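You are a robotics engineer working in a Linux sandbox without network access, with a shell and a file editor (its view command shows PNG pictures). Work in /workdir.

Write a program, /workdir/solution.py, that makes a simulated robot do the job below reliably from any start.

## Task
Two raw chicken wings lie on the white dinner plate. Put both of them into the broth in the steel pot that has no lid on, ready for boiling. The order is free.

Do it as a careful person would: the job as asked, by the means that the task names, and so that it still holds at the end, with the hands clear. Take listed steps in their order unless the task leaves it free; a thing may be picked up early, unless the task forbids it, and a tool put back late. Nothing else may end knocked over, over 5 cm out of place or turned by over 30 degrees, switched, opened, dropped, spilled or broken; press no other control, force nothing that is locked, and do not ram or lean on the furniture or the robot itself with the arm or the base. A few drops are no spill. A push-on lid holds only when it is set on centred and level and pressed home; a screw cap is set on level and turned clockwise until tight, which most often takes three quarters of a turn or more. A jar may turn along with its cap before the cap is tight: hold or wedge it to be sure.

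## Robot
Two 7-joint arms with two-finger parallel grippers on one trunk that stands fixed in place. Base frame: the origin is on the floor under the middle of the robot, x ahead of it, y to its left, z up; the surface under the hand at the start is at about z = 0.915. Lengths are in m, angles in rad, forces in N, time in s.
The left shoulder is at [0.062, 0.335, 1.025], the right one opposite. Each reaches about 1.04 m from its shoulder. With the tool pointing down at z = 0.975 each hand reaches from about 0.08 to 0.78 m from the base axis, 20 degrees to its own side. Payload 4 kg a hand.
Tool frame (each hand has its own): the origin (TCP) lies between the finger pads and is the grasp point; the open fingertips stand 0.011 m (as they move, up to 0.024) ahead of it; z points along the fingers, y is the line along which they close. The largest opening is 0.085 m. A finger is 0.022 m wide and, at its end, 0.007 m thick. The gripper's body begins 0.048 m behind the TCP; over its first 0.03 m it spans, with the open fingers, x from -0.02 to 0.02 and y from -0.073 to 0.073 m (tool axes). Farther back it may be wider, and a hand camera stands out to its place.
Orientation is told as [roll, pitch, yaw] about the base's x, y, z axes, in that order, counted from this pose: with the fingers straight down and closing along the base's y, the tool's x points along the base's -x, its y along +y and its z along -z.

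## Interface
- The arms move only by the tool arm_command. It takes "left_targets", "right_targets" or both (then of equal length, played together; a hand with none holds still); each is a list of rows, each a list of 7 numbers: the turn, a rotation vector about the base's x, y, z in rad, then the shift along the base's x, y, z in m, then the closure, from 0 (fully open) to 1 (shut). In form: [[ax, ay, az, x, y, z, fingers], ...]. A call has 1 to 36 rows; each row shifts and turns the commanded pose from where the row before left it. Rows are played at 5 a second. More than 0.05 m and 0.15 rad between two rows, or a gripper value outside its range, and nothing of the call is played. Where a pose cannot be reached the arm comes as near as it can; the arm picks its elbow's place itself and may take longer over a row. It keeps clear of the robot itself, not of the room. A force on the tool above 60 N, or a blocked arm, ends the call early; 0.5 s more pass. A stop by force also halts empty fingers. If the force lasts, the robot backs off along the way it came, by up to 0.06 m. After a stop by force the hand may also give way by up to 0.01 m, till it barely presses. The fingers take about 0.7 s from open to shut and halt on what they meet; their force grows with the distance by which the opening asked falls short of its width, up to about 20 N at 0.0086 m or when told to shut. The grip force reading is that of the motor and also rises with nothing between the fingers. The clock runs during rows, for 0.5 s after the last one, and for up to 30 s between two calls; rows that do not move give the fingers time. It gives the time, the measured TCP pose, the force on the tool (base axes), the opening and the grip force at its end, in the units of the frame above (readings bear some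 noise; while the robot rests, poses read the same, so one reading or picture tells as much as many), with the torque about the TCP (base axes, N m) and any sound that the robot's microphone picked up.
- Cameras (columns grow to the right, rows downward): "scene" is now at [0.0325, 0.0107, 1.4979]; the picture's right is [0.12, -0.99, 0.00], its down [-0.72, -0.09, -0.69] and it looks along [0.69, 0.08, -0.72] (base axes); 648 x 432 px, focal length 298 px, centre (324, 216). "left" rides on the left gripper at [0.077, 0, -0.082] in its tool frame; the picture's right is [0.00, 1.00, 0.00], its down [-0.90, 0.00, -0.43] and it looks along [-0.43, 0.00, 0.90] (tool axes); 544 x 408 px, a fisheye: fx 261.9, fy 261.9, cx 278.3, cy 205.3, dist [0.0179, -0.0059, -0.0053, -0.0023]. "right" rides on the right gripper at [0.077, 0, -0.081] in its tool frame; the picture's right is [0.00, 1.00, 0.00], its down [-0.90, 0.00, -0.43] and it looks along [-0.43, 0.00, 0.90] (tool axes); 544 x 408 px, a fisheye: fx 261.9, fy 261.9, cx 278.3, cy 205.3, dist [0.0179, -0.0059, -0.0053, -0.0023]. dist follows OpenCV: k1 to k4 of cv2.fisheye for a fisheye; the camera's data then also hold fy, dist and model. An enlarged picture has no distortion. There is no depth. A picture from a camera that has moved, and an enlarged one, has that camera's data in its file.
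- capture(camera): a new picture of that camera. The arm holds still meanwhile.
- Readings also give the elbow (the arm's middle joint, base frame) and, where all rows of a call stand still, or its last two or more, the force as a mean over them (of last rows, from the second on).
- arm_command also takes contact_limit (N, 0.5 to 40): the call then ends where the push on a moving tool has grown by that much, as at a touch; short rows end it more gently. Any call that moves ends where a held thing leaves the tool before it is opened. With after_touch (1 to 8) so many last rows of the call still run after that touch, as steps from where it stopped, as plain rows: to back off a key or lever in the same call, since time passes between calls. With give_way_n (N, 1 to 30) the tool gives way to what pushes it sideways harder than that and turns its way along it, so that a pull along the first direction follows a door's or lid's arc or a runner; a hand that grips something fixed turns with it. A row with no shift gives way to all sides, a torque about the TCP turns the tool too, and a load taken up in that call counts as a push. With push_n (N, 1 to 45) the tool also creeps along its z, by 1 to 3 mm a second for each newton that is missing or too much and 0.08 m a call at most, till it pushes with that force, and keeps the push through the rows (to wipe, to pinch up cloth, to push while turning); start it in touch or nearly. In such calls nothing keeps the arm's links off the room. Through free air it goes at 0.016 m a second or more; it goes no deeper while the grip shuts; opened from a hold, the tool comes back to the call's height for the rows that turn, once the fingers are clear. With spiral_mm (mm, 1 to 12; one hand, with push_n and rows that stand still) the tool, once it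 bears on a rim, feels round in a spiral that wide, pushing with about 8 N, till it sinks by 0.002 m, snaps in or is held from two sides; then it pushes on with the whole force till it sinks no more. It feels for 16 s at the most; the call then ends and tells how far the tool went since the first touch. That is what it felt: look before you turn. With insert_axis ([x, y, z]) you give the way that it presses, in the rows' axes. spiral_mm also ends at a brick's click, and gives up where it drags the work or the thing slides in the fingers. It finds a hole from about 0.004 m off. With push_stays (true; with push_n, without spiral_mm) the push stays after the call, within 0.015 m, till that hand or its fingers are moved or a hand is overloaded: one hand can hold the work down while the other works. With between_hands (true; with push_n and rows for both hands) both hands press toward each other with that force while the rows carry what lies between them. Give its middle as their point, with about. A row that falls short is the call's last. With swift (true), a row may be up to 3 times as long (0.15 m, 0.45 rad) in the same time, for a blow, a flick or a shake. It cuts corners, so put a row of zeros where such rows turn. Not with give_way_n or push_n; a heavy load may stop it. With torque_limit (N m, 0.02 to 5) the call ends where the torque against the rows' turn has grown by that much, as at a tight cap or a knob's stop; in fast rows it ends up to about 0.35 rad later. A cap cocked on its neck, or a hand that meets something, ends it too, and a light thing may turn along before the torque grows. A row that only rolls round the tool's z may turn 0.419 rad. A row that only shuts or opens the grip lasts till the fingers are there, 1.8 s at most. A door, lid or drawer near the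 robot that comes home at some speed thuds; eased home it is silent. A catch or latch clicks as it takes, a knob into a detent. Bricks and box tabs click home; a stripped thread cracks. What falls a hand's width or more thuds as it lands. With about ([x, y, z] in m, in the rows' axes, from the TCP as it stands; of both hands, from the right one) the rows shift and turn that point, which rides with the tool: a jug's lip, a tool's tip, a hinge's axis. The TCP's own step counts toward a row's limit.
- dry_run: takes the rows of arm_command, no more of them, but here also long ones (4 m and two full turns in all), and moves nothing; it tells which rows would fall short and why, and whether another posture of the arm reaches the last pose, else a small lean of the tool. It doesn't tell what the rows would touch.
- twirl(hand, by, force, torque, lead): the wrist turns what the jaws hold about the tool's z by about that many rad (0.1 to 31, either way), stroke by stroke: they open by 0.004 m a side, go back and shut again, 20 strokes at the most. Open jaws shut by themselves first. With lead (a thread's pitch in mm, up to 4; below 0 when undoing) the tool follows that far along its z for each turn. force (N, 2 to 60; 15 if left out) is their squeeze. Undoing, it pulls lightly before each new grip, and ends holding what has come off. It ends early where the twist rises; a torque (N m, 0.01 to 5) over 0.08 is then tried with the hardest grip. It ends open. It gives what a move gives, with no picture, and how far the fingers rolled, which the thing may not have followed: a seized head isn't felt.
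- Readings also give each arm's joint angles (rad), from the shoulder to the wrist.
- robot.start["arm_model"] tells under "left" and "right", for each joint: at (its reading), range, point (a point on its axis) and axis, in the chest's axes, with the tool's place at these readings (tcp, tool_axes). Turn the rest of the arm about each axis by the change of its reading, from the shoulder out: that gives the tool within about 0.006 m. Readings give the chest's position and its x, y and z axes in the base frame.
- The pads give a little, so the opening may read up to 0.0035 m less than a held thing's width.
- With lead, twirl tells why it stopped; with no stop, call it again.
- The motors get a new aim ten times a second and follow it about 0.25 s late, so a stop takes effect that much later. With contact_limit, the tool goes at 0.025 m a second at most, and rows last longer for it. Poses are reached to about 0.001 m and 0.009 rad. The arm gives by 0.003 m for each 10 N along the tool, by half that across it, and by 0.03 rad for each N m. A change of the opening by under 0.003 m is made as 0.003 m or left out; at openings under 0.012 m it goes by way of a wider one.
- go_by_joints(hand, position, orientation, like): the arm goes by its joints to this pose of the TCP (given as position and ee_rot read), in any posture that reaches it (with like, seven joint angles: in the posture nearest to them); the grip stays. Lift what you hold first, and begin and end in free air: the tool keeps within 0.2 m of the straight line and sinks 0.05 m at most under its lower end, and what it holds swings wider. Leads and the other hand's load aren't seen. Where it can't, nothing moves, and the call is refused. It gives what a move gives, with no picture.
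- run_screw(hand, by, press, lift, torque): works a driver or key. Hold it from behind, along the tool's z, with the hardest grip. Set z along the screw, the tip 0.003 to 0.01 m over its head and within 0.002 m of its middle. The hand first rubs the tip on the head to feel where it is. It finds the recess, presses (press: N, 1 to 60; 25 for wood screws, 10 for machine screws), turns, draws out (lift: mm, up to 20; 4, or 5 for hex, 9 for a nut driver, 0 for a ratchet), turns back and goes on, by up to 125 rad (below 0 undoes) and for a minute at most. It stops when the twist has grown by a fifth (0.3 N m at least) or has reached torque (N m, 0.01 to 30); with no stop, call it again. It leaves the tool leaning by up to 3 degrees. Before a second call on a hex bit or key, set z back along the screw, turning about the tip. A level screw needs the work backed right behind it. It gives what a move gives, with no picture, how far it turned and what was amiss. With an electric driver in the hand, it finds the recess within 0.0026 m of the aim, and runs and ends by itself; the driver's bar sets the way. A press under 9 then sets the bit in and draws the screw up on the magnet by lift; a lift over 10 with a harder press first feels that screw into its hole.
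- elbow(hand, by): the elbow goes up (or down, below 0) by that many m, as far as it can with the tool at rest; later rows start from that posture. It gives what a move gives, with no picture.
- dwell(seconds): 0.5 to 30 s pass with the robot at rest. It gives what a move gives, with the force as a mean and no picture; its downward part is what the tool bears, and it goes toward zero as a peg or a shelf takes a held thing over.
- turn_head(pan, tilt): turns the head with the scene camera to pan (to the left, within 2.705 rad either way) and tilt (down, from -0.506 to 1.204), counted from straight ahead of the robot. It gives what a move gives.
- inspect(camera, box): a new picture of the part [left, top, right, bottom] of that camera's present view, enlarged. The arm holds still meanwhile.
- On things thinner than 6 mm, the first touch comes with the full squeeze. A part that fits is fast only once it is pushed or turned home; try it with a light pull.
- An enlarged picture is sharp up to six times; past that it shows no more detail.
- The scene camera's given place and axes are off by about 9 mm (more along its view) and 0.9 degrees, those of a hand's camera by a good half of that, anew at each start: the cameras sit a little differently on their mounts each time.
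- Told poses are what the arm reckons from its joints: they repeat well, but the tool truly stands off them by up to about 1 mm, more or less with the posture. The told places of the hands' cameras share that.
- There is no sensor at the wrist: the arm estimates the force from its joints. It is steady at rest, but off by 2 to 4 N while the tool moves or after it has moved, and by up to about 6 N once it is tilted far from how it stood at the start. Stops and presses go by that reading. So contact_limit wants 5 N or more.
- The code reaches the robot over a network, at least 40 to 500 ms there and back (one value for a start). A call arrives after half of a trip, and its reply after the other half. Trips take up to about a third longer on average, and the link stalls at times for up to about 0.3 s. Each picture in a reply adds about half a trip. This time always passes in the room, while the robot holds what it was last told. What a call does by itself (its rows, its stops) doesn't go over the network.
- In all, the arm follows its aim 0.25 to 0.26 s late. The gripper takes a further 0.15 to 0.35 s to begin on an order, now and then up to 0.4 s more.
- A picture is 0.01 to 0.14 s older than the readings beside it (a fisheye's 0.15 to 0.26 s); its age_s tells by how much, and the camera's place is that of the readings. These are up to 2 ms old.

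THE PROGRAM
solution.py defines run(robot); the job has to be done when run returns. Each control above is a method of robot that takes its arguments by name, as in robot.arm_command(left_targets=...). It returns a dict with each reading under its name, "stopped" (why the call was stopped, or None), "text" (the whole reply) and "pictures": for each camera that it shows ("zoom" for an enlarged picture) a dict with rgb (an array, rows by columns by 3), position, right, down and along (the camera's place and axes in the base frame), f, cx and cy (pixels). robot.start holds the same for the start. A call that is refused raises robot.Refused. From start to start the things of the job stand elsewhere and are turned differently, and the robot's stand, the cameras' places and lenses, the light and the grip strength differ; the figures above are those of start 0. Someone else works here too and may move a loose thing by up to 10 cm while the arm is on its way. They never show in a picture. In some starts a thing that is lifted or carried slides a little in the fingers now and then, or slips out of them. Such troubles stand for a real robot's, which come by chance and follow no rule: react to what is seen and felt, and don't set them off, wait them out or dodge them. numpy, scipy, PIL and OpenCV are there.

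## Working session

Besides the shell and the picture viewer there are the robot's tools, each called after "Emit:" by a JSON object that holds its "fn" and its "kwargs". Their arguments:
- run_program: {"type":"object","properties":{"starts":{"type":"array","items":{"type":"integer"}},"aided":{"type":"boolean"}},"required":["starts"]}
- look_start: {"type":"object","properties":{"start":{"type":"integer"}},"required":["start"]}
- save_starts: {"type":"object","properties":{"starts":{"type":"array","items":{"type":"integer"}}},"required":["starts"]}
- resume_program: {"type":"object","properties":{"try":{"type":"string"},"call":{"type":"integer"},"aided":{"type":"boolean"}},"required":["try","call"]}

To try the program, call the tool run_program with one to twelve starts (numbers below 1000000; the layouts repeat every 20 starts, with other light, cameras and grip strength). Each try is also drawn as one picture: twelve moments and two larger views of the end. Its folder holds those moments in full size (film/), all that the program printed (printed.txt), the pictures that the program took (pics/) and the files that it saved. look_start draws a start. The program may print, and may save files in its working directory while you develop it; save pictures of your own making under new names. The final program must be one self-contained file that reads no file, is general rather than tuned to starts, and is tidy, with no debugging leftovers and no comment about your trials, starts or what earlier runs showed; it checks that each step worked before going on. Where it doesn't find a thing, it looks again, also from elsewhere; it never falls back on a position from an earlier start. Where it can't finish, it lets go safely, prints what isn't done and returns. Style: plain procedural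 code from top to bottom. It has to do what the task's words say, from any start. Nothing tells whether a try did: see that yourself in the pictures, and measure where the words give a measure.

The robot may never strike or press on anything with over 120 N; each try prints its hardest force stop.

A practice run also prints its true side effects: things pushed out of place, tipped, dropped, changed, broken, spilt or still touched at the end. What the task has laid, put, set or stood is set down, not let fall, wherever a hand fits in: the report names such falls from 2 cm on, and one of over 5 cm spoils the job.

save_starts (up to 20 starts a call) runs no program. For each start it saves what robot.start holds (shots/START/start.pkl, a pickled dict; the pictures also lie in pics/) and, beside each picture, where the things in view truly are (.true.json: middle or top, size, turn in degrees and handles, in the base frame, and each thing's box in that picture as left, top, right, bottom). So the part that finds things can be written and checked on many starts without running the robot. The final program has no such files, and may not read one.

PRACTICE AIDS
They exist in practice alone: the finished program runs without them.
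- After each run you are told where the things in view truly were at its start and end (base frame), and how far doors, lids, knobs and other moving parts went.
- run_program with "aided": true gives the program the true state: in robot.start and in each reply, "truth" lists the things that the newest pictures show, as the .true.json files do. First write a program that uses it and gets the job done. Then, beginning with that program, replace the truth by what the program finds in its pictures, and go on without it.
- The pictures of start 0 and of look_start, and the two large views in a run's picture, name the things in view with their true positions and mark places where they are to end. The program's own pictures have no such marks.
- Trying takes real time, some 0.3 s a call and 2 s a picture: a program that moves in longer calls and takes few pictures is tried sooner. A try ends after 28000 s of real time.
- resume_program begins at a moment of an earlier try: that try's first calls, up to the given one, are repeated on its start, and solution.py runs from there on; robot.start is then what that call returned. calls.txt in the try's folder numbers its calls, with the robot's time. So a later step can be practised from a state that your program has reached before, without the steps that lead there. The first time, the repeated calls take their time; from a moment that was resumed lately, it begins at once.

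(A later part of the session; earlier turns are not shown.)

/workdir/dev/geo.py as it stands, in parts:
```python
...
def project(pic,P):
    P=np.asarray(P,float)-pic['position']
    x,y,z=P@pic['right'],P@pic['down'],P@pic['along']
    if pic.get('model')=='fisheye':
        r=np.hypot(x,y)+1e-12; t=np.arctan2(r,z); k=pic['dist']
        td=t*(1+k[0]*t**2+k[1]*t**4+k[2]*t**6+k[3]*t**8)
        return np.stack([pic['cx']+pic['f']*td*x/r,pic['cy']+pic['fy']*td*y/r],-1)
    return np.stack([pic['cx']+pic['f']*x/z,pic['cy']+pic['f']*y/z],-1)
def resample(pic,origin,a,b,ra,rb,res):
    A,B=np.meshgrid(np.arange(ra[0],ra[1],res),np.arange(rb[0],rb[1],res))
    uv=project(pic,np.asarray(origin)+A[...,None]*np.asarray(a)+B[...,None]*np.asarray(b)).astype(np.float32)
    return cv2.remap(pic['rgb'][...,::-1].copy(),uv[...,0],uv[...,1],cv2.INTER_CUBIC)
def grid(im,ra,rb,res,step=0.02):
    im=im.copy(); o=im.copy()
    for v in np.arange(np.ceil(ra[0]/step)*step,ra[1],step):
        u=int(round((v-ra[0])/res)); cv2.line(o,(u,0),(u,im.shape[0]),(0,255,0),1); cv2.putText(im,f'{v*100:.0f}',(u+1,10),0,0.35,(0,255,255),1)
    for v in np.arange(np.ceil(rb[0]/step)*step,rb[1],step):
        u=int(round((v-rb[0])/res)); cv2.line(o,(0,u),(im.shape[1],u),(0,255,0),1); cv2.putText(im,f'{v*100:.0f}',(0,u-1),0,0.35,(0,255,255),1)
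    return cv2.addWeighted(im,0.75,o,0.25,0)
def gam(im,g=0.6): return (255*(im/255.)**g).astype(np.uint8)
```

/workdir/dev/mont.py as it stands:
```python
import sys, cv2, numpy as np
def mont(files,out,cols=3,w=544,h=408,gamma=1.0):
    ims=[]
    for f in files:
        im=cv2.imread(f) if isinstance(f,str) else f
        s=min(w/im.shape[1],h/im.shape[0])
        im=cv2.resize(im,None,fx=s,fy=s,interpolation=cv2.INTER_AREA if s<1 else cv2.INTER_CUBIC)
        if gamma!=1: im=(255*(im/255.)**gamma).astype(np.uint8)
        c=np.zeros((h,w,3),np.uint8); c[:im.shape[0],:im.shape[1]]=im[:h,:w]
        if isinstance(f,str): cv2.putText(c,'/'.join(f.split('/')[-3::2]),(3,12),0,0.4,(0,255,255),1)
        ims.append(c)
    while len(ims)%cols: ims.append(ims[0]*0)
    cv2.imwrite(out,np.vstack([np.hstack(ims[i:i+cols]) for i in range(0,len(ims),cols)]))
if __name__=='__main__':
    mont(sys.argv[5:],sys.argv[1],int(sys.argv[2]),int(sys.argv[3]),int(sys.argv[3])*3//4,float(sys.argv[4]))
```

View /workdir/pics/a.png

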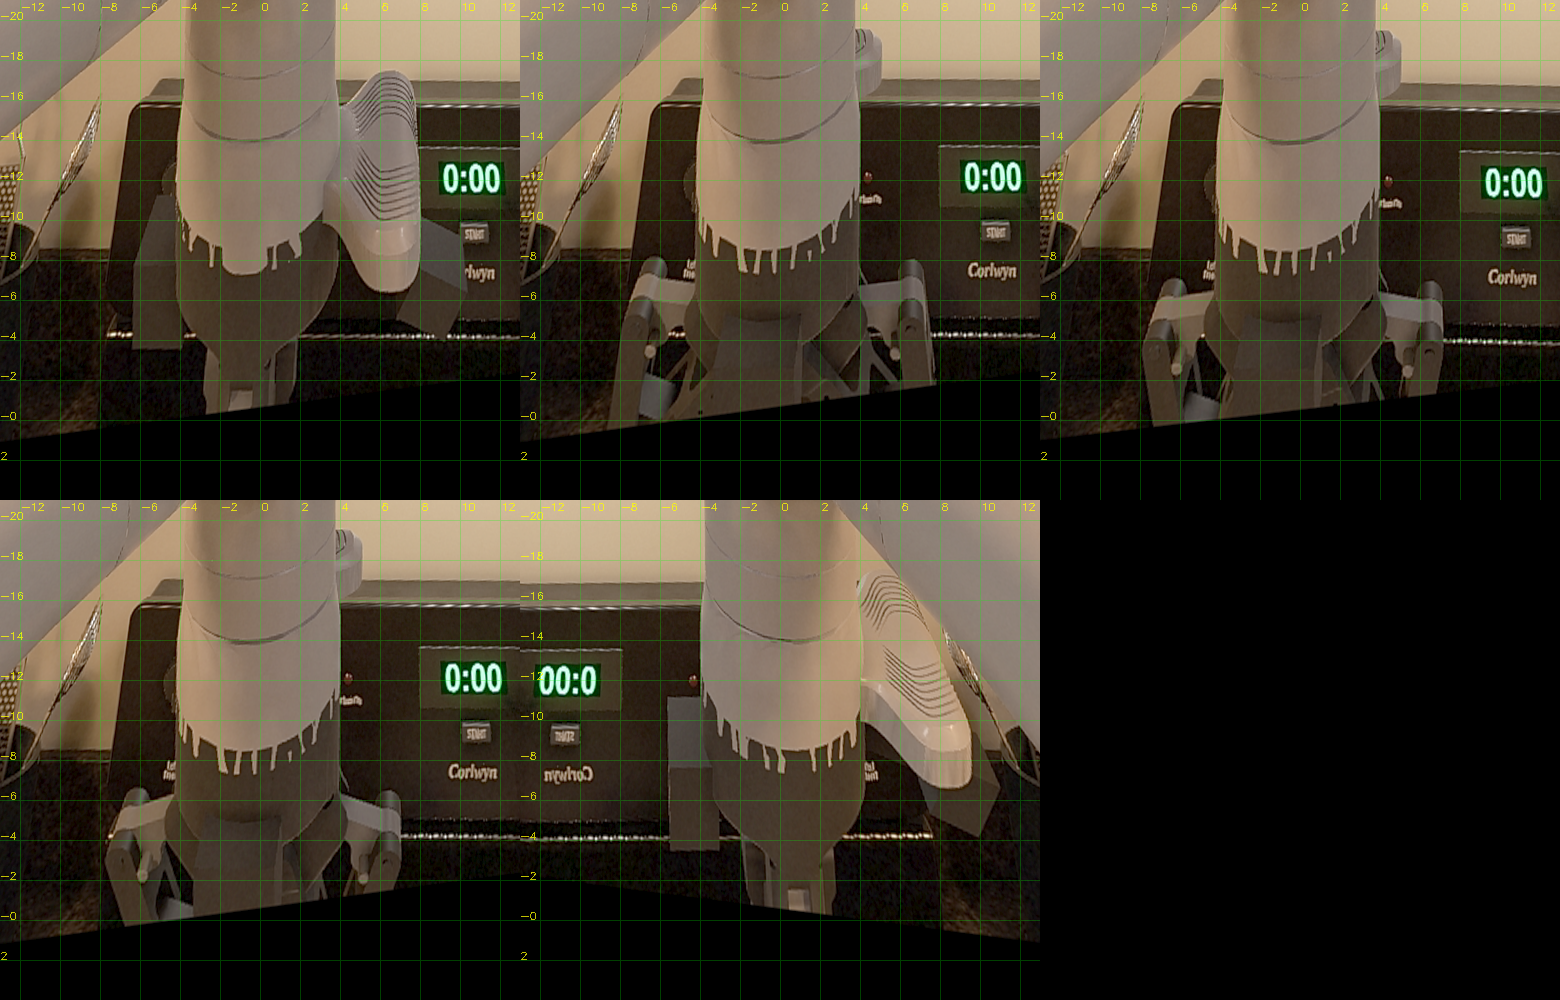

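View /workdir/pics/b.png

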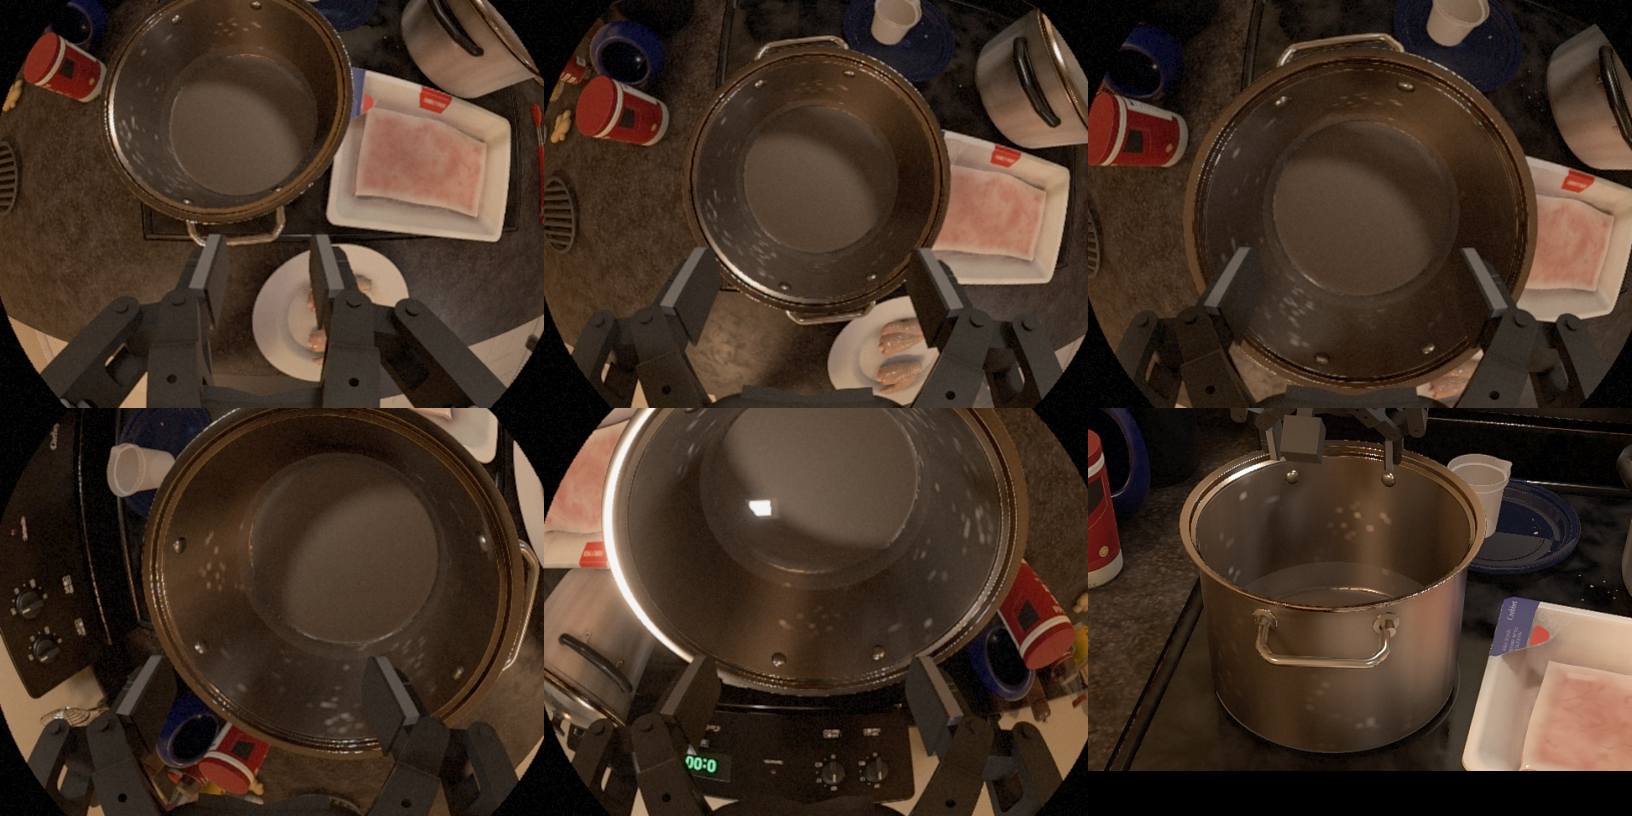

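```bash
cd /workdir; cat > dev/t2.py <<'EOF'
import pickle,sys; sys.path.insert(0,'dev')
from geo import *
L=pickle.load(open('runs/004_start0/log.pkl','rb'))
out=[]
for i,z in [(10,1.09),(11,1.09),(14,1.09),(11,0.923),(13,0.955),(14,0.955)]:
    pic,st=L[i]
    ra,rb=(-0.14,0.14),(-0.14,0.14)
    out.append(grid(gam(resample(pic,[0.68,0.133,z],[0,-1,0],[-1,0,0],ra,rb,0.0005)),ra,rb,0.0005))
cv2.imwrite('pics/a.png',np.vstack([np.hstack(out[:3]),np.hstack(out[3:])]))
EOF
python3 dev/t2.py
```

```text
(no output)
```

View /workdir/pics/a.png

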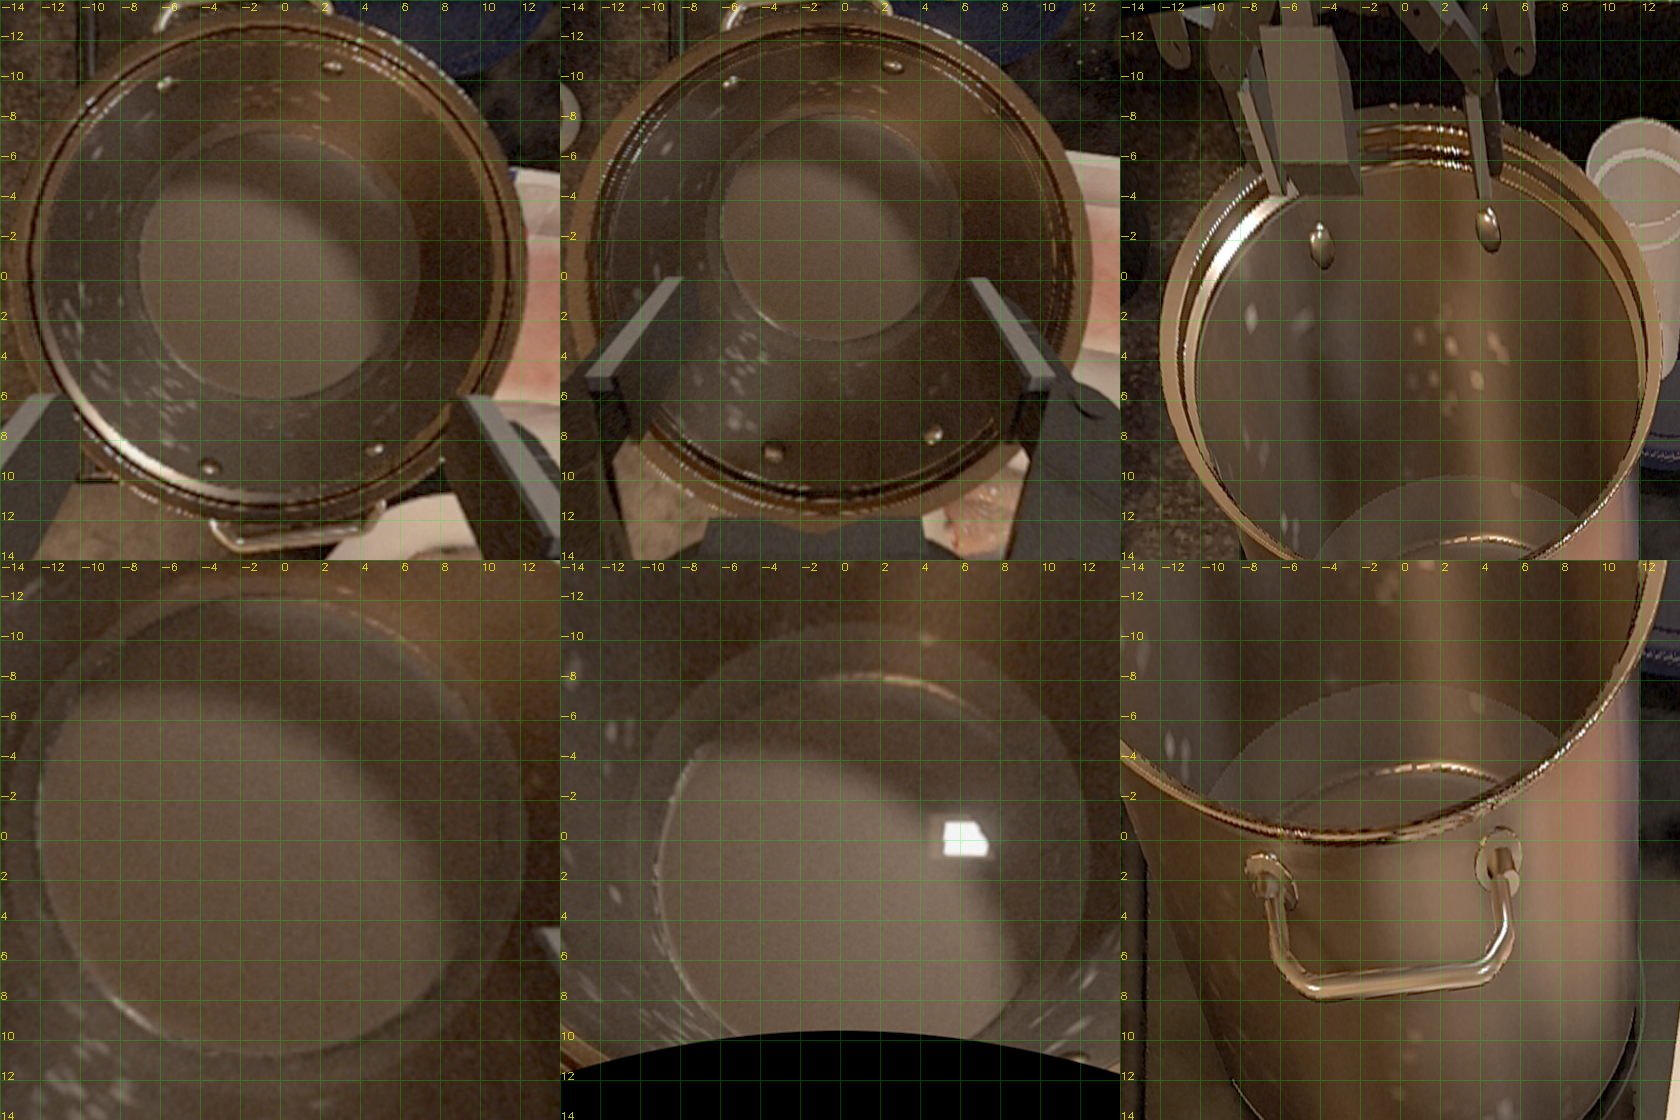

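```bash
cd /workdir; cat >> dev/geo.py <<'EOF'
import json
def load(f):
    p=json.load(open(f[:-4]+'.json'))
    p={k:(np.array(v) if isinstance(v,list) else v) for k,v in p.items()}
    p['rgb']=cv2.imread(f)[...,::-1].copy()
    return p
EOF
cat > dev/t2.py <<'EOF'
import pickle,sys; sys.path.insert(0,'dev')
from geo import *
out=[]
for f,z in [('004_left',0.94),('007_left',0.94),('001_zoom',0.94)]:
    pic=load('runs/003_start0/pics/'+f+'.png')
    ra,rb=(-0.14,0.14),(-0.14,0.14)
    out.append(grid(gam(resample(pic,[0.36,-0.02,z],[0,-1,0],[-1,0,0],ra,rb,0.0005),0.9),ra,rb,0.0005))
cv2.imwrite('pics/a.png',np.hstack(out[:3]))
EOF
python3 dev/t2.py
```

```text
(no output)
```

View /workdir/pics/a.png

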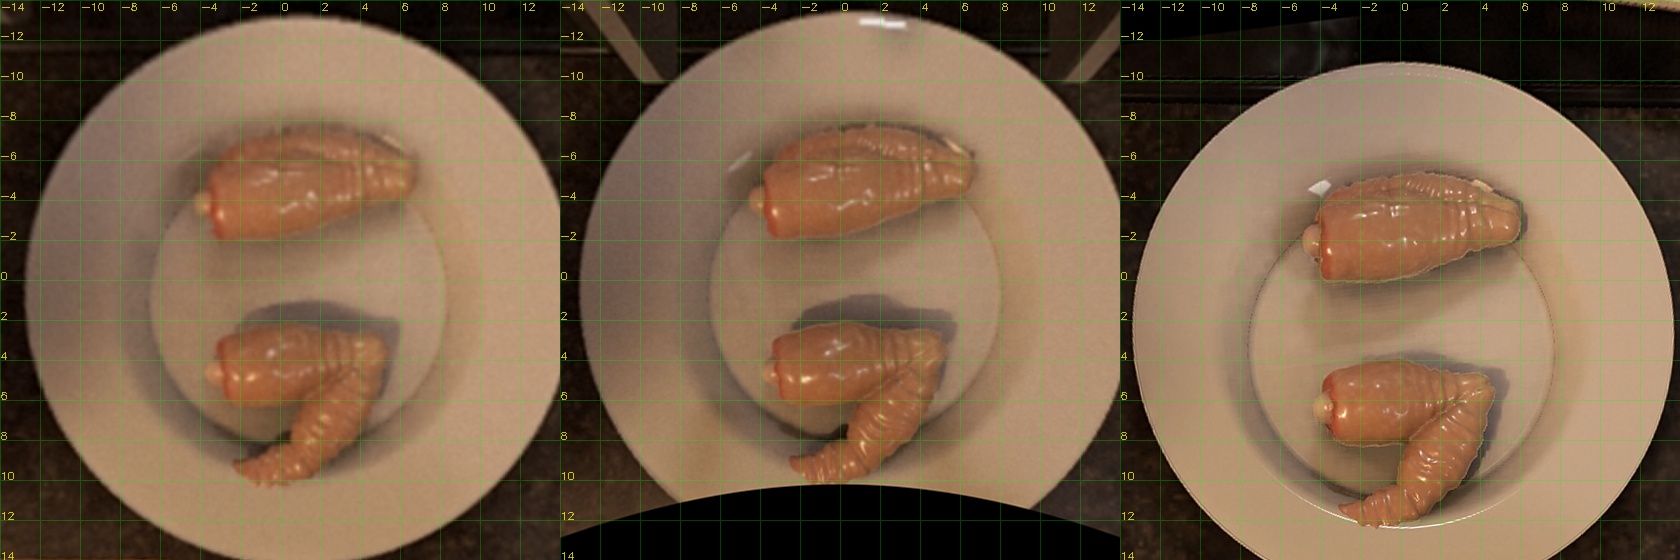

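```bash
cd /workdir; cat > solution.py <<'EOF'
import numpy as np, pickle
from scipy.spatial.transform import Rotation as Rot

def move(robot, st, hand, pos, rot=None, w=0.085, step=0.035, **kw):
    p0=np.array(st[hand+'_position']); r0=Rot.from_euler('xyz',st[hand+'_ee_rot'])
    rv=np.zeros(3) if rot is None else (rot*r0.inv()).as_rotvec()
    d=np.zeros(3) if pos is None else np.array(pos)-p0
    n=int(max(1,np.ceil(np.linalg.norm(d)/step),np.ceil(np.linalg.norm(rv)/0.12)))
    rows=[list(rv/n)+list(d/n)+[1-w/0.085]]*n
    r=robot.arm_command(**{hand+'_targets':rows},**kw)
    print(r['t'],'w',w,[r[hand+k] for k in ('_position','_force','_torque','_opening','_finger_force')], r['stopped'], [k for k in r if not k.startswith(('left_','right_','chest','head','left joints','t','stopped','pictures'))])
    return r
LOG=[]
def shot(robot,st,cam,box=None):
    r=robot.inspect(camera=cam,box=box) if box else robot.capture(camera=cam)
    LOG.append((list(r['pictures'].values())[0],{k:v for k,v in st.items() if k!='pictures'}))
    print('   shot',[(o['centre'],o['top_z']) for o in r['truth'] if o['name']=='chicken wing'])

def run(robot):
    st=robot.start
    for (x,y,yaw,w0,w1,side) in [(0.416,-0.017,101.5,0.07,0.056,1),(0.325,-0.002,98,0.056,0.046,-1)]:
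        R=Rot.from_euler('z',yaw,degrees=True)
        st=move(robot,st,'left',[x,y,1.15],R,w0)
        st=move(robot,st,'left',[x,y,1.03],R,w0)
        shot(robot,st,'left')
        st=move(robot,st,'left',[x,y,0.99],R,w0)
        shot(robot,st,'left')
        st=move(robot,st,'left',[x,y,0.94],R,w0,step=0.005,contact_limit=6)
        shot(robot,st,'left')
        st=move(robot,st,'left',np.array(st['left_position'])+[0,0,0.003],R,w0)
        for k in range(7):
            w=w1-0.0035*k
            st=move(robot,st,'left',None,None,w)
            if st['left_finger_force']>15: break
        shot(robot,st,'left')
        st=move(robot,st,'left',[x,y,1.02],R,w,step=0.015)
        shot(robot,st,'left')
        shot(robot,st,'scene',[280,200,440,380])
        st=move(robot,st,'left',[0.45,0.03,1.17],R,w)
        a=np.arctan2(0.133-0.33,0.68-0.06)
        def ori(t,s): return Rot.from_euler('z',a)*Rot.from_euler('x',s)*Rot.from_euler('y',-t)*Rot.from_euler('z',np.pi)
        v=np.array([-np.sin(a),np.cos(a),0]); u=np.array([np.cos(a),np.sin(a),0]); c=np.array([0.68,0.133,0])
        st=move(robot,st,'left',c+[0,0,1.18],ori(0.4,0),w)
        shot(robot,st,'left')
        st=move(robot,st,'left',c+[0,0,1.08],ori(0.28,0),w)
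        st=move(robot,st,'left',c+[0,0,1.00]+v*side*0.03-0.005*u,ori(0.18,0.18*side),w,step=0.01,contact_limit=8)
        shot(robot,st,'left')
        st=move(robot,st,'left',c+[0,0,0.94]+v*side*0.033-0.005*u,ori(0.18,0.18*side),w,step=0.005,contact_limit=6)
        shot(robot,st,'left')
        st=move(robot,st,'left',None,None,w0)
        shot(robot,st,'left')
        st=move(robot,st,'left',c+[0,0,1.00]+v*side*0.025,ori(0.18,0.18*side),w0,step=0.01)
        st=move(robot,st,'left',c+[0,0,1.08],ori(0.28,0),w0)
        st=move(robot,st,'left',c+[0,0,1.18],ori(0.4,0),w0)
        shot(robot,st,'left')
        st=move(robot,st,'left',[0.45,0.03,1.17],R,w0)
    pickle.dump(LOG,open('log.pkl','wb'))
EOF
```

```text
(no output)
```

Emit:
{"fn": "run_program", "kwargs": {"starts": [0], "aided": true}}

```text
start 0: the program ran to its end; ended at 105 s after 68 calls; force stops 0; side effects: none; picture: runs/005_start0/film.png
truly, at the start (base frame, m): chicken wing middle [0.414, -0.02, 0.938]; stock pot middle [0.68, 0.133, 1.003], turned -90.0 degrees; chicken wing middle [0.317, -0.022, 0.936]; foam meat tray middle [0.623, -0.181, 0.938], turned -97.0 degrees; soaked meat pad middle [0.622, -0.183, 0.922], its own corners [[0.566, -0.041, 0.921], [0.529, -0.297, 0.921], [0.669, -0.32, 0.928], [0.708, -0.068, 0.925]], 100% lying open; dinner plate middle [0.36, -0.02, 0.927], turned -90.0 degrees; tongs middle [0.656, -0.545, 0.93], turned 0.0 degrees; top pantry drawers pan drawer middle [0.447, -0.08, 0.782], slid to 0.0 (shut 0.0, open 0.475)
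truly, at the end (base frame, m): chicken wing middle [0.692, 0.165, 0.938]; stock pot middle [0.68, 0.133, 1.003], turned -90.0 degrees; chicken wing middle [0.682, 0.088, 0.935]; dinner plate middle [0.36, -0.02, 0.927], turned -90.0 degrees; foam meat tray middle [0.623, -0.181, 0.938], turned -97.0 degrees; soaked meat pad middle [0.622, -0.183, 0.922], its own corners [[0.566, -0.041, 0.921], [0.529, -0.297, 0.921], [0.669, -0.32, 0.928], [0.708, -0.068, 0.925]], 100% lying open; tongs middle [0.656, -0.545, 0.93], turned 0.0 degrees; top pantry drawers pan drawer middle [0.447, -0.08, 0.782], slid to 0.0 (shut 0.0, open 0.475)
truly, parts that move: top pantry drawers pan drawer slides from 0 (shut) to 475 (open) mm: 0 at the start, 0 to 0 on the way, 0 at the end; middle pantry drawers pan drawer slides from 0 (shut) to 475 (open) mm: 0 at the start, 0 to 0 on the way, 0 at the end; left rear knob turns from 180 (shut) to 0 (open) degrees: 180 at the start, 180 to 180 on the way, 180 at the end; left front knob turns from 180 (shut) to 0 (open) degrees: 180 at the start, 180 to 180 on the way, 180 at the end; timer start button slides from 0 (shut) to 4 (open) mm: -0 at the start, -0 to -0 on the way, -0 at the end
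], 0.0422, 0.1] None []
67.7 w 0.039 [[0.3246, -0.0026, 0.9441], [-1.8, -0.1, 3.9], [0.28, 0.04, -0.15], 0.0393, 0.1] None []
69.7 w 0.0355 [[0.3248, -0.0026, 0.9441], [-1.8, -0.8, 3.9], [0.28, -0.1, -0.03], 0.0383, 0.1] None []
71.5 w 0.032 [[0.3246, -0.0028, 0.9446], [-1.5, -1.2, 5.0], [0.31, 0.02, -0.12], 0.0337, 4.1] None []
73.0 w 0.028499999999999998 [[0.3248, -0.0028, 0.9447], [-1.4, -0.4, 6.8], [0.23, 0.07, -0.09], 0.032, 7.0] None []
74.8 w 0.024999999999999998 [[0.3246, -0.0029, 0.9449], [-2.4, -0.7, 6.2], [-0.04, -0.18, -0.07], 0.0297, 10.8] None []
   shot [([0.692, 0.165, 0.938], 0.959), ([0.319, -0.023, 0.936], 0.957)]
77.4 w 0.024999999999999998 [[0.3251, -0.0023, 1.0191], [-0.1, 0.6, -0.8], [0.16, 0.04, -0.16], 0.0297, 9.8] None []
   shot [([0.692, 0.165, 0.938], 0.959), ([0.319, -0.022, 1.007], 1.03)]
   shot [([0.692, 0.165, 0.938], 0.959), ([0.319, -0.022, 1.007], 1.029)]
80.7 w 0.024999999999999998 [[0.4505, 0.0311, 1.1699], [-2.1, 0.1, 0.5], [0.07, -0.2, 0.01], 0.0297, 9.9] None []
83.5 w 0.024999999999999998 [[0.6804, 0.132, 1.1789], [-2.2, 0.1, 1.3], [0.11, -0.1, 0.0], 0.0297, 9.6] None []
   shot [([0.692, 0.165, 0.938], 0.959), ([0.698, 0.118, 1.176], 1.194)]
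85.7 w 0.024999999999999998 [[0.6798, 0.1329, 1.08], [-1.6, 0.6, 0.8], [0.12, -0.13, -0.13], 0.0297, 9.6] None []
90.0 w 0.024999999999999998 [[0.6666, 0.106, 0.9997], [-0.4, 0.3, 0.9], [0.03, 0.07, 0.04], 0.0297, 10.2] None []
   shot [([0.692, 0.165, 0.938], 0.959), ([0.683, 0.091, 0.994], 1.012)]
93.9 w 0.024999999999999998 [[0.665, 0.1037, 0.9492], [-0.6, -1.3, 1.8], [0.42, 0.1, -0.06], 0.0297, 9.7] stopped in row 12 (left hand): the force on the tool changed by as much as was asked; the commanded pose now lies on the row's line, as far along as the tool got []
   shot [([0.692, 0.165, 0.938], 0.959), ([0.682, 0.089, 0.944], 0.961)]
96.0 w 0.056 [[0.6652, 0.1038, 0.9492], [-0.3, -1.2, 1.1], [0.36, 0.09, -0.09], 0.0564, 0.0] None []
   shot [([0.692, 0.165, 0.938], 0.959), ([0.682, 0.088, 0.935], 0.955)]
98.6 w 0.056 [[0.6718, 0.11, 0.9998], [-0.3, -0.7, -1.0], [0.23, 0.02, -0.12], 0.0564, 0.0] None []
100.1 w 0.056 [[0.6808, 0.1329, 1.0801], [-1.2, -1.6, -0.4], [0.38, -0.22, 0.09], 0.0564, 0.1] None []
101.6 w 0.056 [[0.6796, 0.1325, 1.1794], [0.2, 0.1, -0.1], [0.25, 0.0, -0.02], 0.0564, 0.1] None []
   shot [([0.692, 0.165, 0.938], 0.959), ([0.682, 0.088, 0.935], 0.955)]
105.1 w 0.056 [[0.4494, 0.0309, 1.1716], [0.4, -0.6, 2.0], [0.08, 0.22, -0.15], 0.0564, 0.1] None []
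```

```bash
cd /workdir; cut -c1-220 runs/005_start0/printed.txt | head -44; python3 dev/mont.py pics/a.png 5 360 0.8 $(ls runs/005_start0/pics/*.png | grep -v 000_)
```

```text
3.8 w 0.07 [[0.4158, -0.0173, 1.151], [-2.0, 0.9, 2.0], [0.28, -0.01, -0.15], 0.0703, 0.0] None []
5.5 w 0.07 [[0.4157, -0.0164, 1.0301], [-1.7, 0.0, 1.9], [0.23, -0.37, -0.07], 0.0703, 0.1] None []
   shot [([0.414, -0.02, 0.938], 0.96), ([0.317, -0.022, 0.936], 0.956)]
7.3 w 0.07 [[0.4161, -0.0174, 0.9887], [-0.2, -1.2, 2.5], [0.19, -0.06, 0.0], 0.0703, 0.0] None []
   shot [([0.414, -0.02, 0.938], 0.96), ([0.317, -0.022, 0.936], 0.956)]
10.8 w 0.07 [[0.4159, -0.0169, 0.9514], [-0.6, -1.4, 1.6], [0.41, 0.17, -0.05], 0.0703, 0.0] stopped in row 10 (left hand): the force on the tool changed by as much as was asked; the commanded pose now lies on the row's 
   shot [([0.414, -0.02, 0.938], 0.959), ([0.317, -0.022, 0.936], 0.956)]
12.4 w 0.07 [[0.4165, -0.017, 0.9538], [-1.1, -1.5, -0.3], [0.37, -0.04, -0.18], 0.0703, 0.1] None []
13.9 w 0.056 [[0.4164, -0.0171, 0.9538], [-1.2, -1.6, -0.3], [0.37, -0.05, -0.21], 0.0564, 0.2] None []
15.5 w 0.0525 [[0.4163, -0.0171, 0.9539], [-1.6, -1.6, -0.2], [0.38, -0.06, -0.19], 0.0525, 0.4] None []
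17.1 w 0.049 [[0.4161, -0.017, 0.9542], [-1.6, -1.6, 0.2], [0.39, -0.02, -0.18], 0.0485, 2.2] None []
18.5 w 0.0455 [[0.416, -0.017, 0.9539], [-1.4, -1.9, 0.9], [0.57, -0.02, -0.19], 0.0469, 3.0] None []
20.0 w 0.042 [[0.416, -0.017, 0.9543], [-1.3, -1.9, 0.9], [0.57, -0.02, -0.18], 0.0446, 5.0] None []
21.3 w 0.0385 [[0.416, -0.017, 0.9539], [-1.5, -1.9, 1.9], [0.56, -0.03, -0.18], 0.0422, 8.0] None []
22.6 w 0.035 [[0.4159, -0.017, 0.9544], [-1.4, -2.0, 1.6], [0.57, 0.05, -0.15], 0.0399, 11.1] None []
   shot [([0.415, -0.02, 0.938], 0.96), ([0.317, -0.022, 0.936], 0.956)]
25.1 w 0.035 [[0.4161, -0.0173, 1.019], [-0.8, -0.2, -0.4], [0.36, -0.1, -0.11], 0.0396, 9.8] None []
   shot [([0.415, -0.02, 1.001], 1.022), ([0.317, -0.022, 0.936], 0.956)]
   shot [([0.415, -0.02, 1.001], 1.022), ([0.317, -0.022, 0.936], 0.956)]
28.1 w 0.035 [[0.4501, 0.0304, 1.1705], [-1.0, -1.4, 0.2], [0.48, -0.04, -0.23], 0.0393, 9.5] None []
30.9 w 0.035 [[0.6806, 0.1328, 1.179], [-2.1, -0.8, -0.9], [0.26, -0.05, 0.11], 0.0393, 9.5] None []
   shot [([0.689, 0.129, 1.162], 1.188), ([0.317, -0.022, 0.936], 0.956)]
33.0 w 0.035 [[0.6793, 0.1336, 1.0809], [0.3, 0.5, -0.1], [0.07, 0.2, -0.16], 0.0393, 9.9] None []
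37.2 w 0.035 [[0.6849, 0.1635, 0.9993], [0.0, -1.1, 0.1], [0.42, 0.21, 0.01], 0.0393, 9.7] None []
   shot [([0.691, 0.164, 0.982], 1.0), ([0.317, -0.022, 0.936], 0.956)]
41.2 w 0.035 [[0.6851, 0.1646, 0.9534], [0.3, -0.6, 1.9], [0.26, 0.06, -0.07], 0.0393, 10.4] stopped in row 12 (left hand): the force on the tool changed by as much as was asked; the commanded pose now lies on the row's 
   shot [([0.691, 0.165, 0.939], 0.958), ([0.317, -0.022, 0.936], 0.956)]
43.4 w 0.07 [[0.6846, 0.1646, 0.9527], [-0.4, -2.2, 1.0], [0.49, 0.06, 0.01], 0.0703, 0.1] None []
   shot [([0.692, 0.166, 0.938], 0.959), ([0.317, -0.022, 0.936], 0.956)]
45.9 w 0.07 [[0.6879, 0.1574, 1.0005], [-0.3, 0.4, 0.3], [0.24, -0.04, -0.09], 0.0703, 0.1] None []
47.5 w 0.07 [[0.6806, 0.133, 1.0799], [-0.8, 0.4, -0.2], [-0.01, 0.01, -0.04], 0.0703, 0.0] None []
48.9 w 0.07 [[0.6798, 0.1327, 1.1782], [-1.4, -0.8, -1.5], [0.13, -0.2, -0.04], 0.0703, 0.2] None []
   shot [([0.692, 0.165, 0.938], 0.959), ([0.317, -0.022, 0.936], 0.956)]
52.4 w 0.07 [[0.4497, 0.0296, 1.1719], [1.8, -1.5, 0.9], [0.37, 0.39, -0.13], 0.0703, 0.0] None []
54.0 w 0.056 [[0.3246, -0.0018, 1.1499], [1.8, -1.5, -0.7], [0.45, 0.56, -0.07], 0.0564, 0.0] None []
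55.7 w 0.056 [[0.3247, -0.0017, 1.0294], [-0.2, 0.9, 2.1], [-0.04, 0.02, 0.0], 0.0564, 0.1] None []
   shot [([0.692, 0.165, 0.938], 0.959), ([0.317, -0.022, 0.936], 0.956)]
57.7 w 0.056 [[0.3256, -0.0024, 0.9899], [0.0, 0.3, 2.0], [0.09, 0.13, -0.18], 0.0564, 0.1] None []
   shot [([0.692, 0.165, 0.938], 0.959), ([0.317, -0.022, 0.936], 0.956)]
61.1 w 0.056 [[0.3249, -0.0021, 0.9412], [-0.6, -0.7, 4.0], [0.36, -0.02, 0.21], 0.0564, 0.0] None []
   shot [([0.692, 0.165, 0.938], 0.959), ([0.317, -0.022, 0.935], 0.955)]
62.8 w 0.056 [[0.3246, -0.0021, 0.9433], [-1.1, -0.6, 0.8], [0.45, -0.11, -0.04], 0.0564, 0.1] None []
64.2 w 0.046 [[0.3245, -0.0025, 0.9435], [-0.3, -0.9, 1.4], [0.35, 0.05, -0.21], 0.0465, 0.1] None []
65.8 w 0.042499999999999996 [[0.3247, -0.0026, 0.9437], [-1.0, -0.7, 2.3], [0.38, 0.08, -0.15], 0.0422, 0.1] None []
```

View /workdir/pics/a.png

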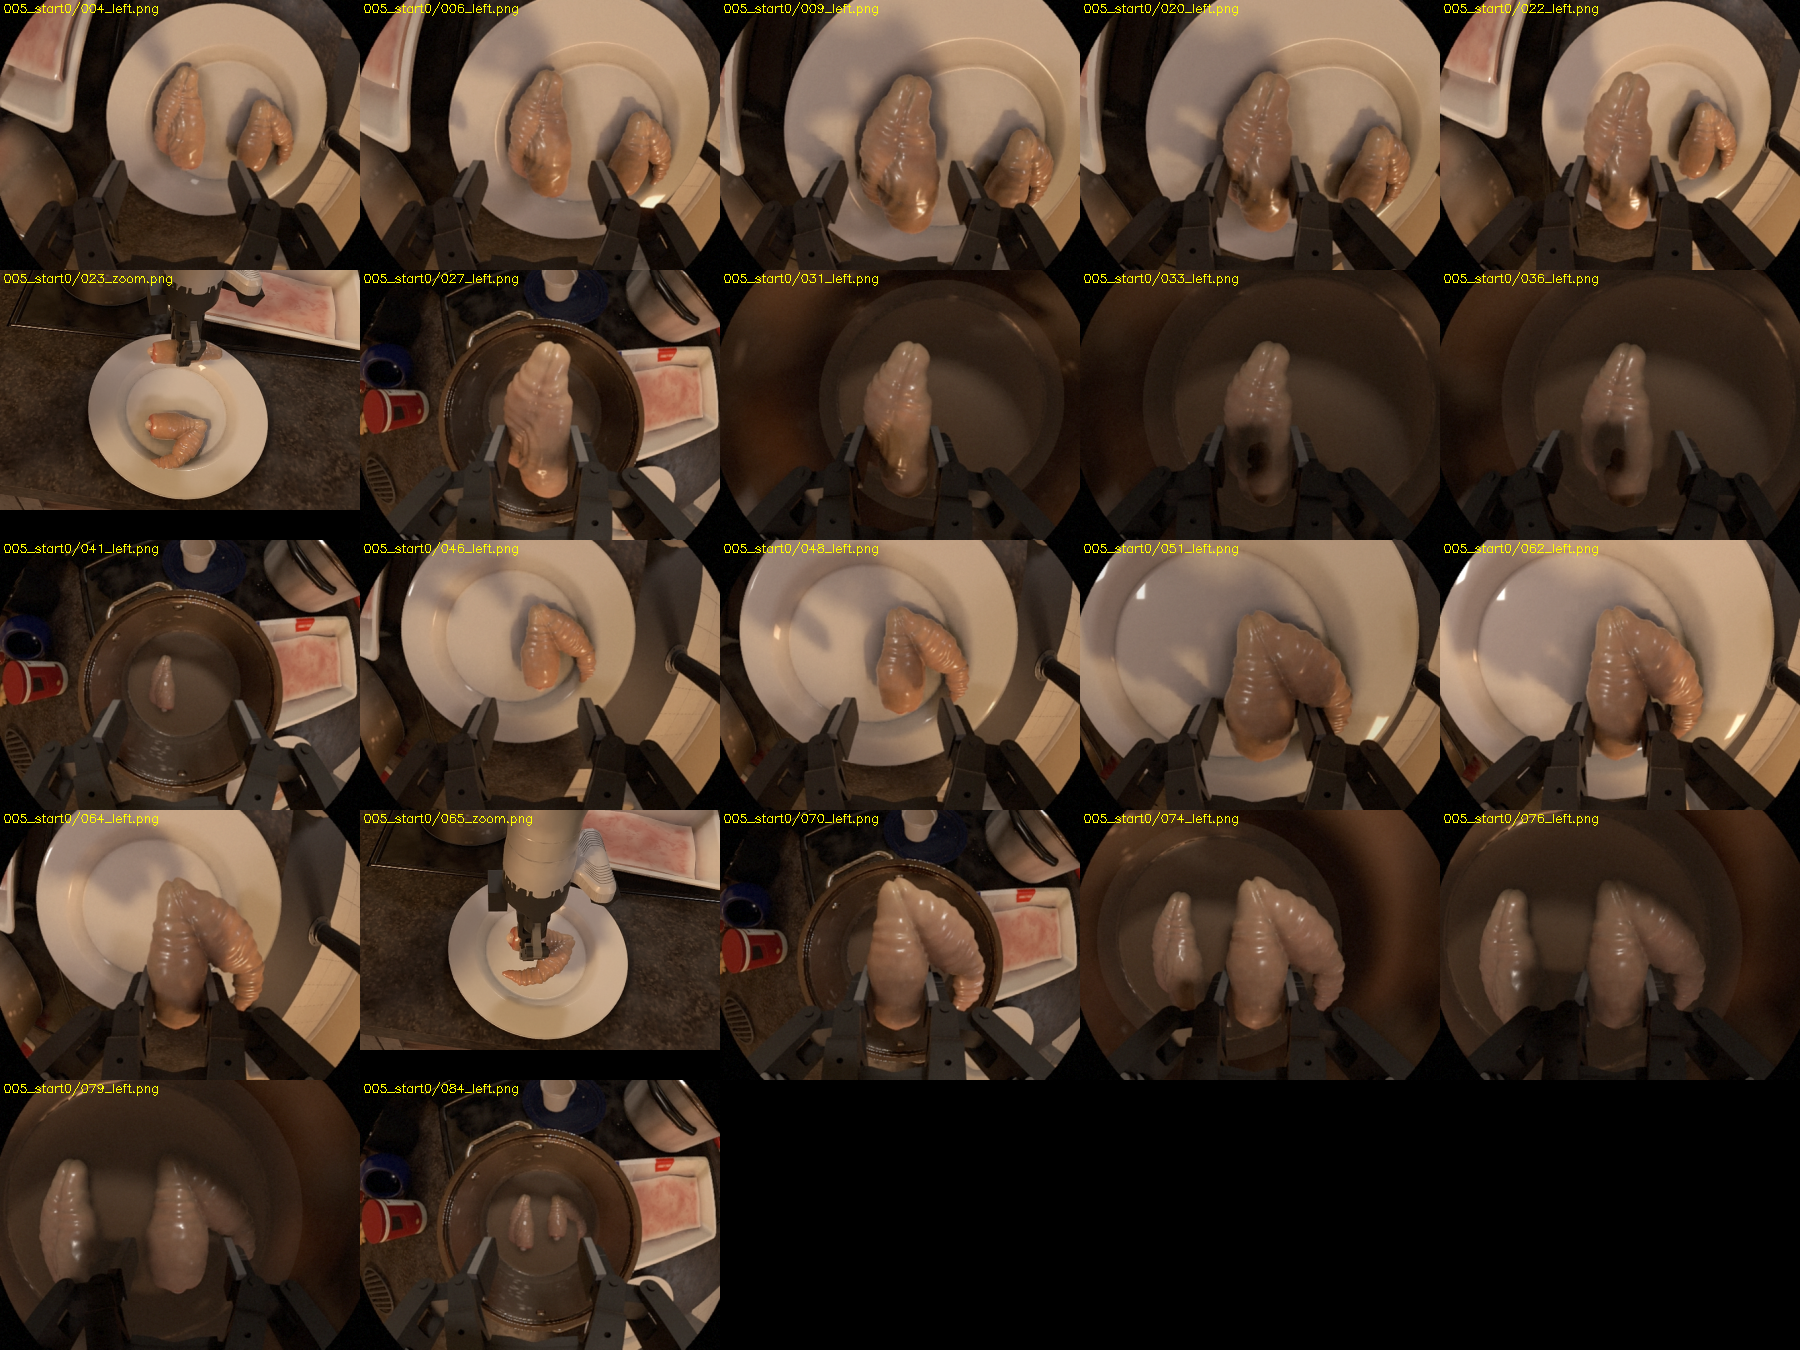

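```bash
cd /workdir; cat > dev/t3.py <<'EOF'
import pickle,sys,json; sys.path.insert(0,'dev')
from geo import *
from mont import mont
from scipy import ndimage
def top_view(pic,centre,half,z,res):
    n=int(half/res); s=np.arange(-n,n+1)*res
    xy=np.stack(np.meshgrid(centre[0]+s,centre[1]+s,indexing='ij'),-1)
    P=np.dstack([xy,np.full(xy.shape[:2],z)])
    uv=project(pic,P).astype(np.float32)
    h,w=pic['rgb'].shape[:2]
    seen=((P-pic['position'])@pic['along']>0.02)&(uv[...,0]>1)&(uv[...,0]<w-2)&(uv[...,1]>1)&(uv[...,1]<h-2)
    return cv2.remap(pic['rgb'].astype(np.float32),uv[...,0],uv[...,1],cv2.INTER_LINEAR),xy,seen
def ring_score(rgb,seen,res,r0,r1):
    g=cv2.GaussianBlur(np.log(rgb.mean(2)+10),(0,0),1.0)
    gx,gy=np.gradient(g); q=(gx+1j*gy)**2
    q=q/(np.abs(q)+0.03**2)*ndimage.binary_erosion(seen,iterations=3)
    n=int(r1/res)+1; s=np.arange(-n,n+1)*res; d=s[:,None]+1j*s[None,:]
    k=((abs(d)>=r0)&(abs(d)<=r1))*np.exp(2j*np.angle(d)); k/=np.abs(k).sum()
    return cv2.filter2D(q.real,-1,k.real,borderType=cv2.BORDER_CONSTANT)+cv2.filter2D(q.imag,-1,k.imag,borderType=cv2.BORDER_CONSTANT)
ims=[]
for i in range(20):
    s=pickle.load(open(f'shots/{i}/start.pkl','rb')); pic=s['pictures']['scene']
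    T={o['name']:o for o in json.load(open(f'shots/{i}/pics/000_scene.true.json'))['things']}
    line=f'{i} '
    for name,z,r0,r1 in [('stock pot',1.09,0.112,0.13),('dinner plate',0.94,0.128,0.14)]:
        rgb,xy,seen=top_view(pic,(0.6,0),0.65,z,0.003)
        sc=ring_score(rgb,seen,0.003,r0,r1)
        pk=np.argwhere(sc==ndimage.maximum_filter(sc,31)); pk=sorted(pk,key=lambda p:-sc[tuple(p)])[:3]
        for p in pk:
            d=np.linalg.norm(xy-xy[tuple(p)],axis=2)
            line+=f" {np.round(xy[tuple(p)]-T[name]['centre'][:2],3)} {sc[tuple(p)]:.2f} b{np.median(rgb.mean(2)[d<0.105]):.0f}"
        line+=' |'
        if i in(0,3,5,6,15,17) and z>1: ims.append(gam(rgb[::-1,::-1,::-1]))
    print(line)
mont(ims,'pics/a.png',3,500,500)
EOF
python3 dev/t3.py
```

```text
0  [ 0.193 -0.406] 0.60 b79 [-0.029 -0.004] 0.59 b36 [-0.416 -0.169] 0.39 b143 | [-0.024 -0.001] 0.96 b140 [0.492 0.218] 0.39 b35 [ 0.783 -0.37 ] 0.38 b80 |
1  [-0.05  -0.015] 0.41 b32 [-0.419 -0.156] 0.41 b139 [-0.215 -0.498] 0.26 b24 | [-0.021 -0.006] 0.72 b147 [0.477 0.132] 0.39 b30 [0.288 0.153] 0.30 b35 |
2  [-0.02   0.001] 0.65 b34 [ 0.214 -0.389] 0.54 b81 [-0.404 -0.161] 0.40 b130 | [0.    0.004] 0.88 b134 [0.309 0.172] 0.38 b45 [0.564 0.169] 0.37 b34 |
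3  [ 0.298 -0.427] 0.51 b67 [ 0.013 -0.001] 0.44 b27 [-0.41  -0.133] 0.35 b120 | [ 0.018 -0.01 ] 0.72 b113 [ 0.327 -0.094] 0.36 b109 [0.504 0.503] 0.35 b23 |
4  [0.016 0.021] 0.50 b29 [-0.392 -0.141] 0.38 b138 [ 0.271 -0.399] 0.32 b46 | [0.006 0.012] 0.87 b135 [0.33  0.177] 0.41 b37 [ 0.546 -0.093] 0.35 b14 |
5  [-0.002 -0.008] 0.61 b29 [ 0.28  -0.428] 0.54 b84 [-0.392 -0.17 ] 0.36 b126 | [ 0.009 -0.011] 0.95 b125 [0.324 0.136] 0.40 b49 [0.594 0.163] 0.37 b28 |
6  [ 0.25  -0.394] 0.57 b70 [0.022 0.023] 0.47 b29 [-0.395 -0.169] 0.38 b121 | [0.003 0.008] 0.77 b116 [ 0.561 -0.064] 0.38 b12 [ 0.309 -0.07 ] 0.37 b119 |
7  [0.01  0.006] 0.53 b41 [-0.398 -0.153] 0.36 b157 [-0.209 -0.231] 0.26 b165 | [ 0.006 -0.003] 0.87 b158 [0.33  0.159] 0.38 b53 [0.549 0.21 ] 0.36 b41 |
8  [-0.017  0.007] 0.61 b37 [-0.407 -0.158] 0.39 b150 [ 0.358 -0.557] 0.28 b24 | [-0.012  0.007] 0.97 b150 [0.507 0.223] 0.39 b37 [ 0.492 -0.317] 0.36 b73 |
9  [ 0.241 -0.421] 0.65 b66 [-0.023 -0.016] 0.49 b30 [-0.404 -0.19 ] 0.39 b118 | [-0.003 -0.016] 0.92 b123 [ 0.813 -0.364] 0.36 b68 [0.504 0.191] 0.34 b29 |
10  [-0.011  0.009] 0.59 b30 [-0.41  -0.147] 0.39 b136 [ 0.22  -0.393] 0.38 b58 | [-0.003  0.009] 0.95 b139 [0.312 0.174] 0.35 b40 [0.576 0.219] 0.34 b33 |
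11  [ 0.001 -0.014] 0.58 b31 [ 0.247 -0.419] 0.56 b82 [-0.392 -0.179] 0.37 b136 | [ 0.015 -0.017] 0.97 b138 [0.534 0.196] 0.38 b31 [0.33 0.13] 0.37 b50 |
12  [-0.014  0.008] 0.62 b29 [ 0.265 -0.415] 0.56 b77 [-0.407 -0.172] 0.36 b139 | [-0.006 -0.004] 0.90 b137 [0.309 0.167] 0.41 b48 [ 0.846 -0.37 ] 0.34 b81 |
13  [0.001 0.033] 0.59 b37 [ 0.244 -0.363] 0.49 b74 [-0.392 -0.129] 0.39 b141 | [0.009 0.03 ] 0.93 b144 [0.54  0.174] 0.36 b33 [0.594 0.204] 0.35 b38 |
14  [-0.002 -0.005] 0.58 b32 [-0.407 -0.161] 0.37 b121 [-0.218 -0.233] 0.25 b139 | [ 0.    -0.005] 0.96 b123 [0.321 0.157] 0.37 b46 [ 0.531 -0.122] 0.37 b18 |
15  [-0.011 -0.012] 0.62 b50 [ 0.235 -0.414] 0.43 b98 [-0.401 -0.159] 0.39 b184 | [ 0.    -0.009] 0.88 b191 [0.528 0.117] 0.39 b47 [0.534 0.186] 0.37 b52 |
16  [-0.02  -0.005] 0.57 b28 [-0.404 -0.161] 0.41 b106 [ 0.223 -0.395] 0.29 b32 | [ 0.009 -0.002] 0.86 b111 [0.573 0.172] 0.39 b29 [0.315 0.163] 0.34 b39 |
17  [0.001 0.013] 0.55 b21 [ 0.259 -0.395] 0.40 b50 [-0.395 -0.152] 0.36 b91 | [0.003 0.004] 0.92 b89 [0.324 0.172] 0.39 b33 [ 0.543 -0.098] 0.38 b10 |
18  [ 0.229 -0.425] 0.59 b66 [-0.026 -0.014] 0.58 b26 [-0.41  -0.179] 0.37 b117 | [-0.006 -0.011] 0.93 b123 [0.552 0.184] 0.35 b28 [0.501 0.154] 0.34 b25 |
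19  [ 0.007 -0.005] 0.51 b47 [-0.398 -0.167] 0.40 b169 [-0.218 -0.245] 0.26 b177 | [ 0.003 -0.005] 0.96 b168 [0.327 0.151] 0.35 b58 [ 0.543 -0.095] 0.34 b19 |
```

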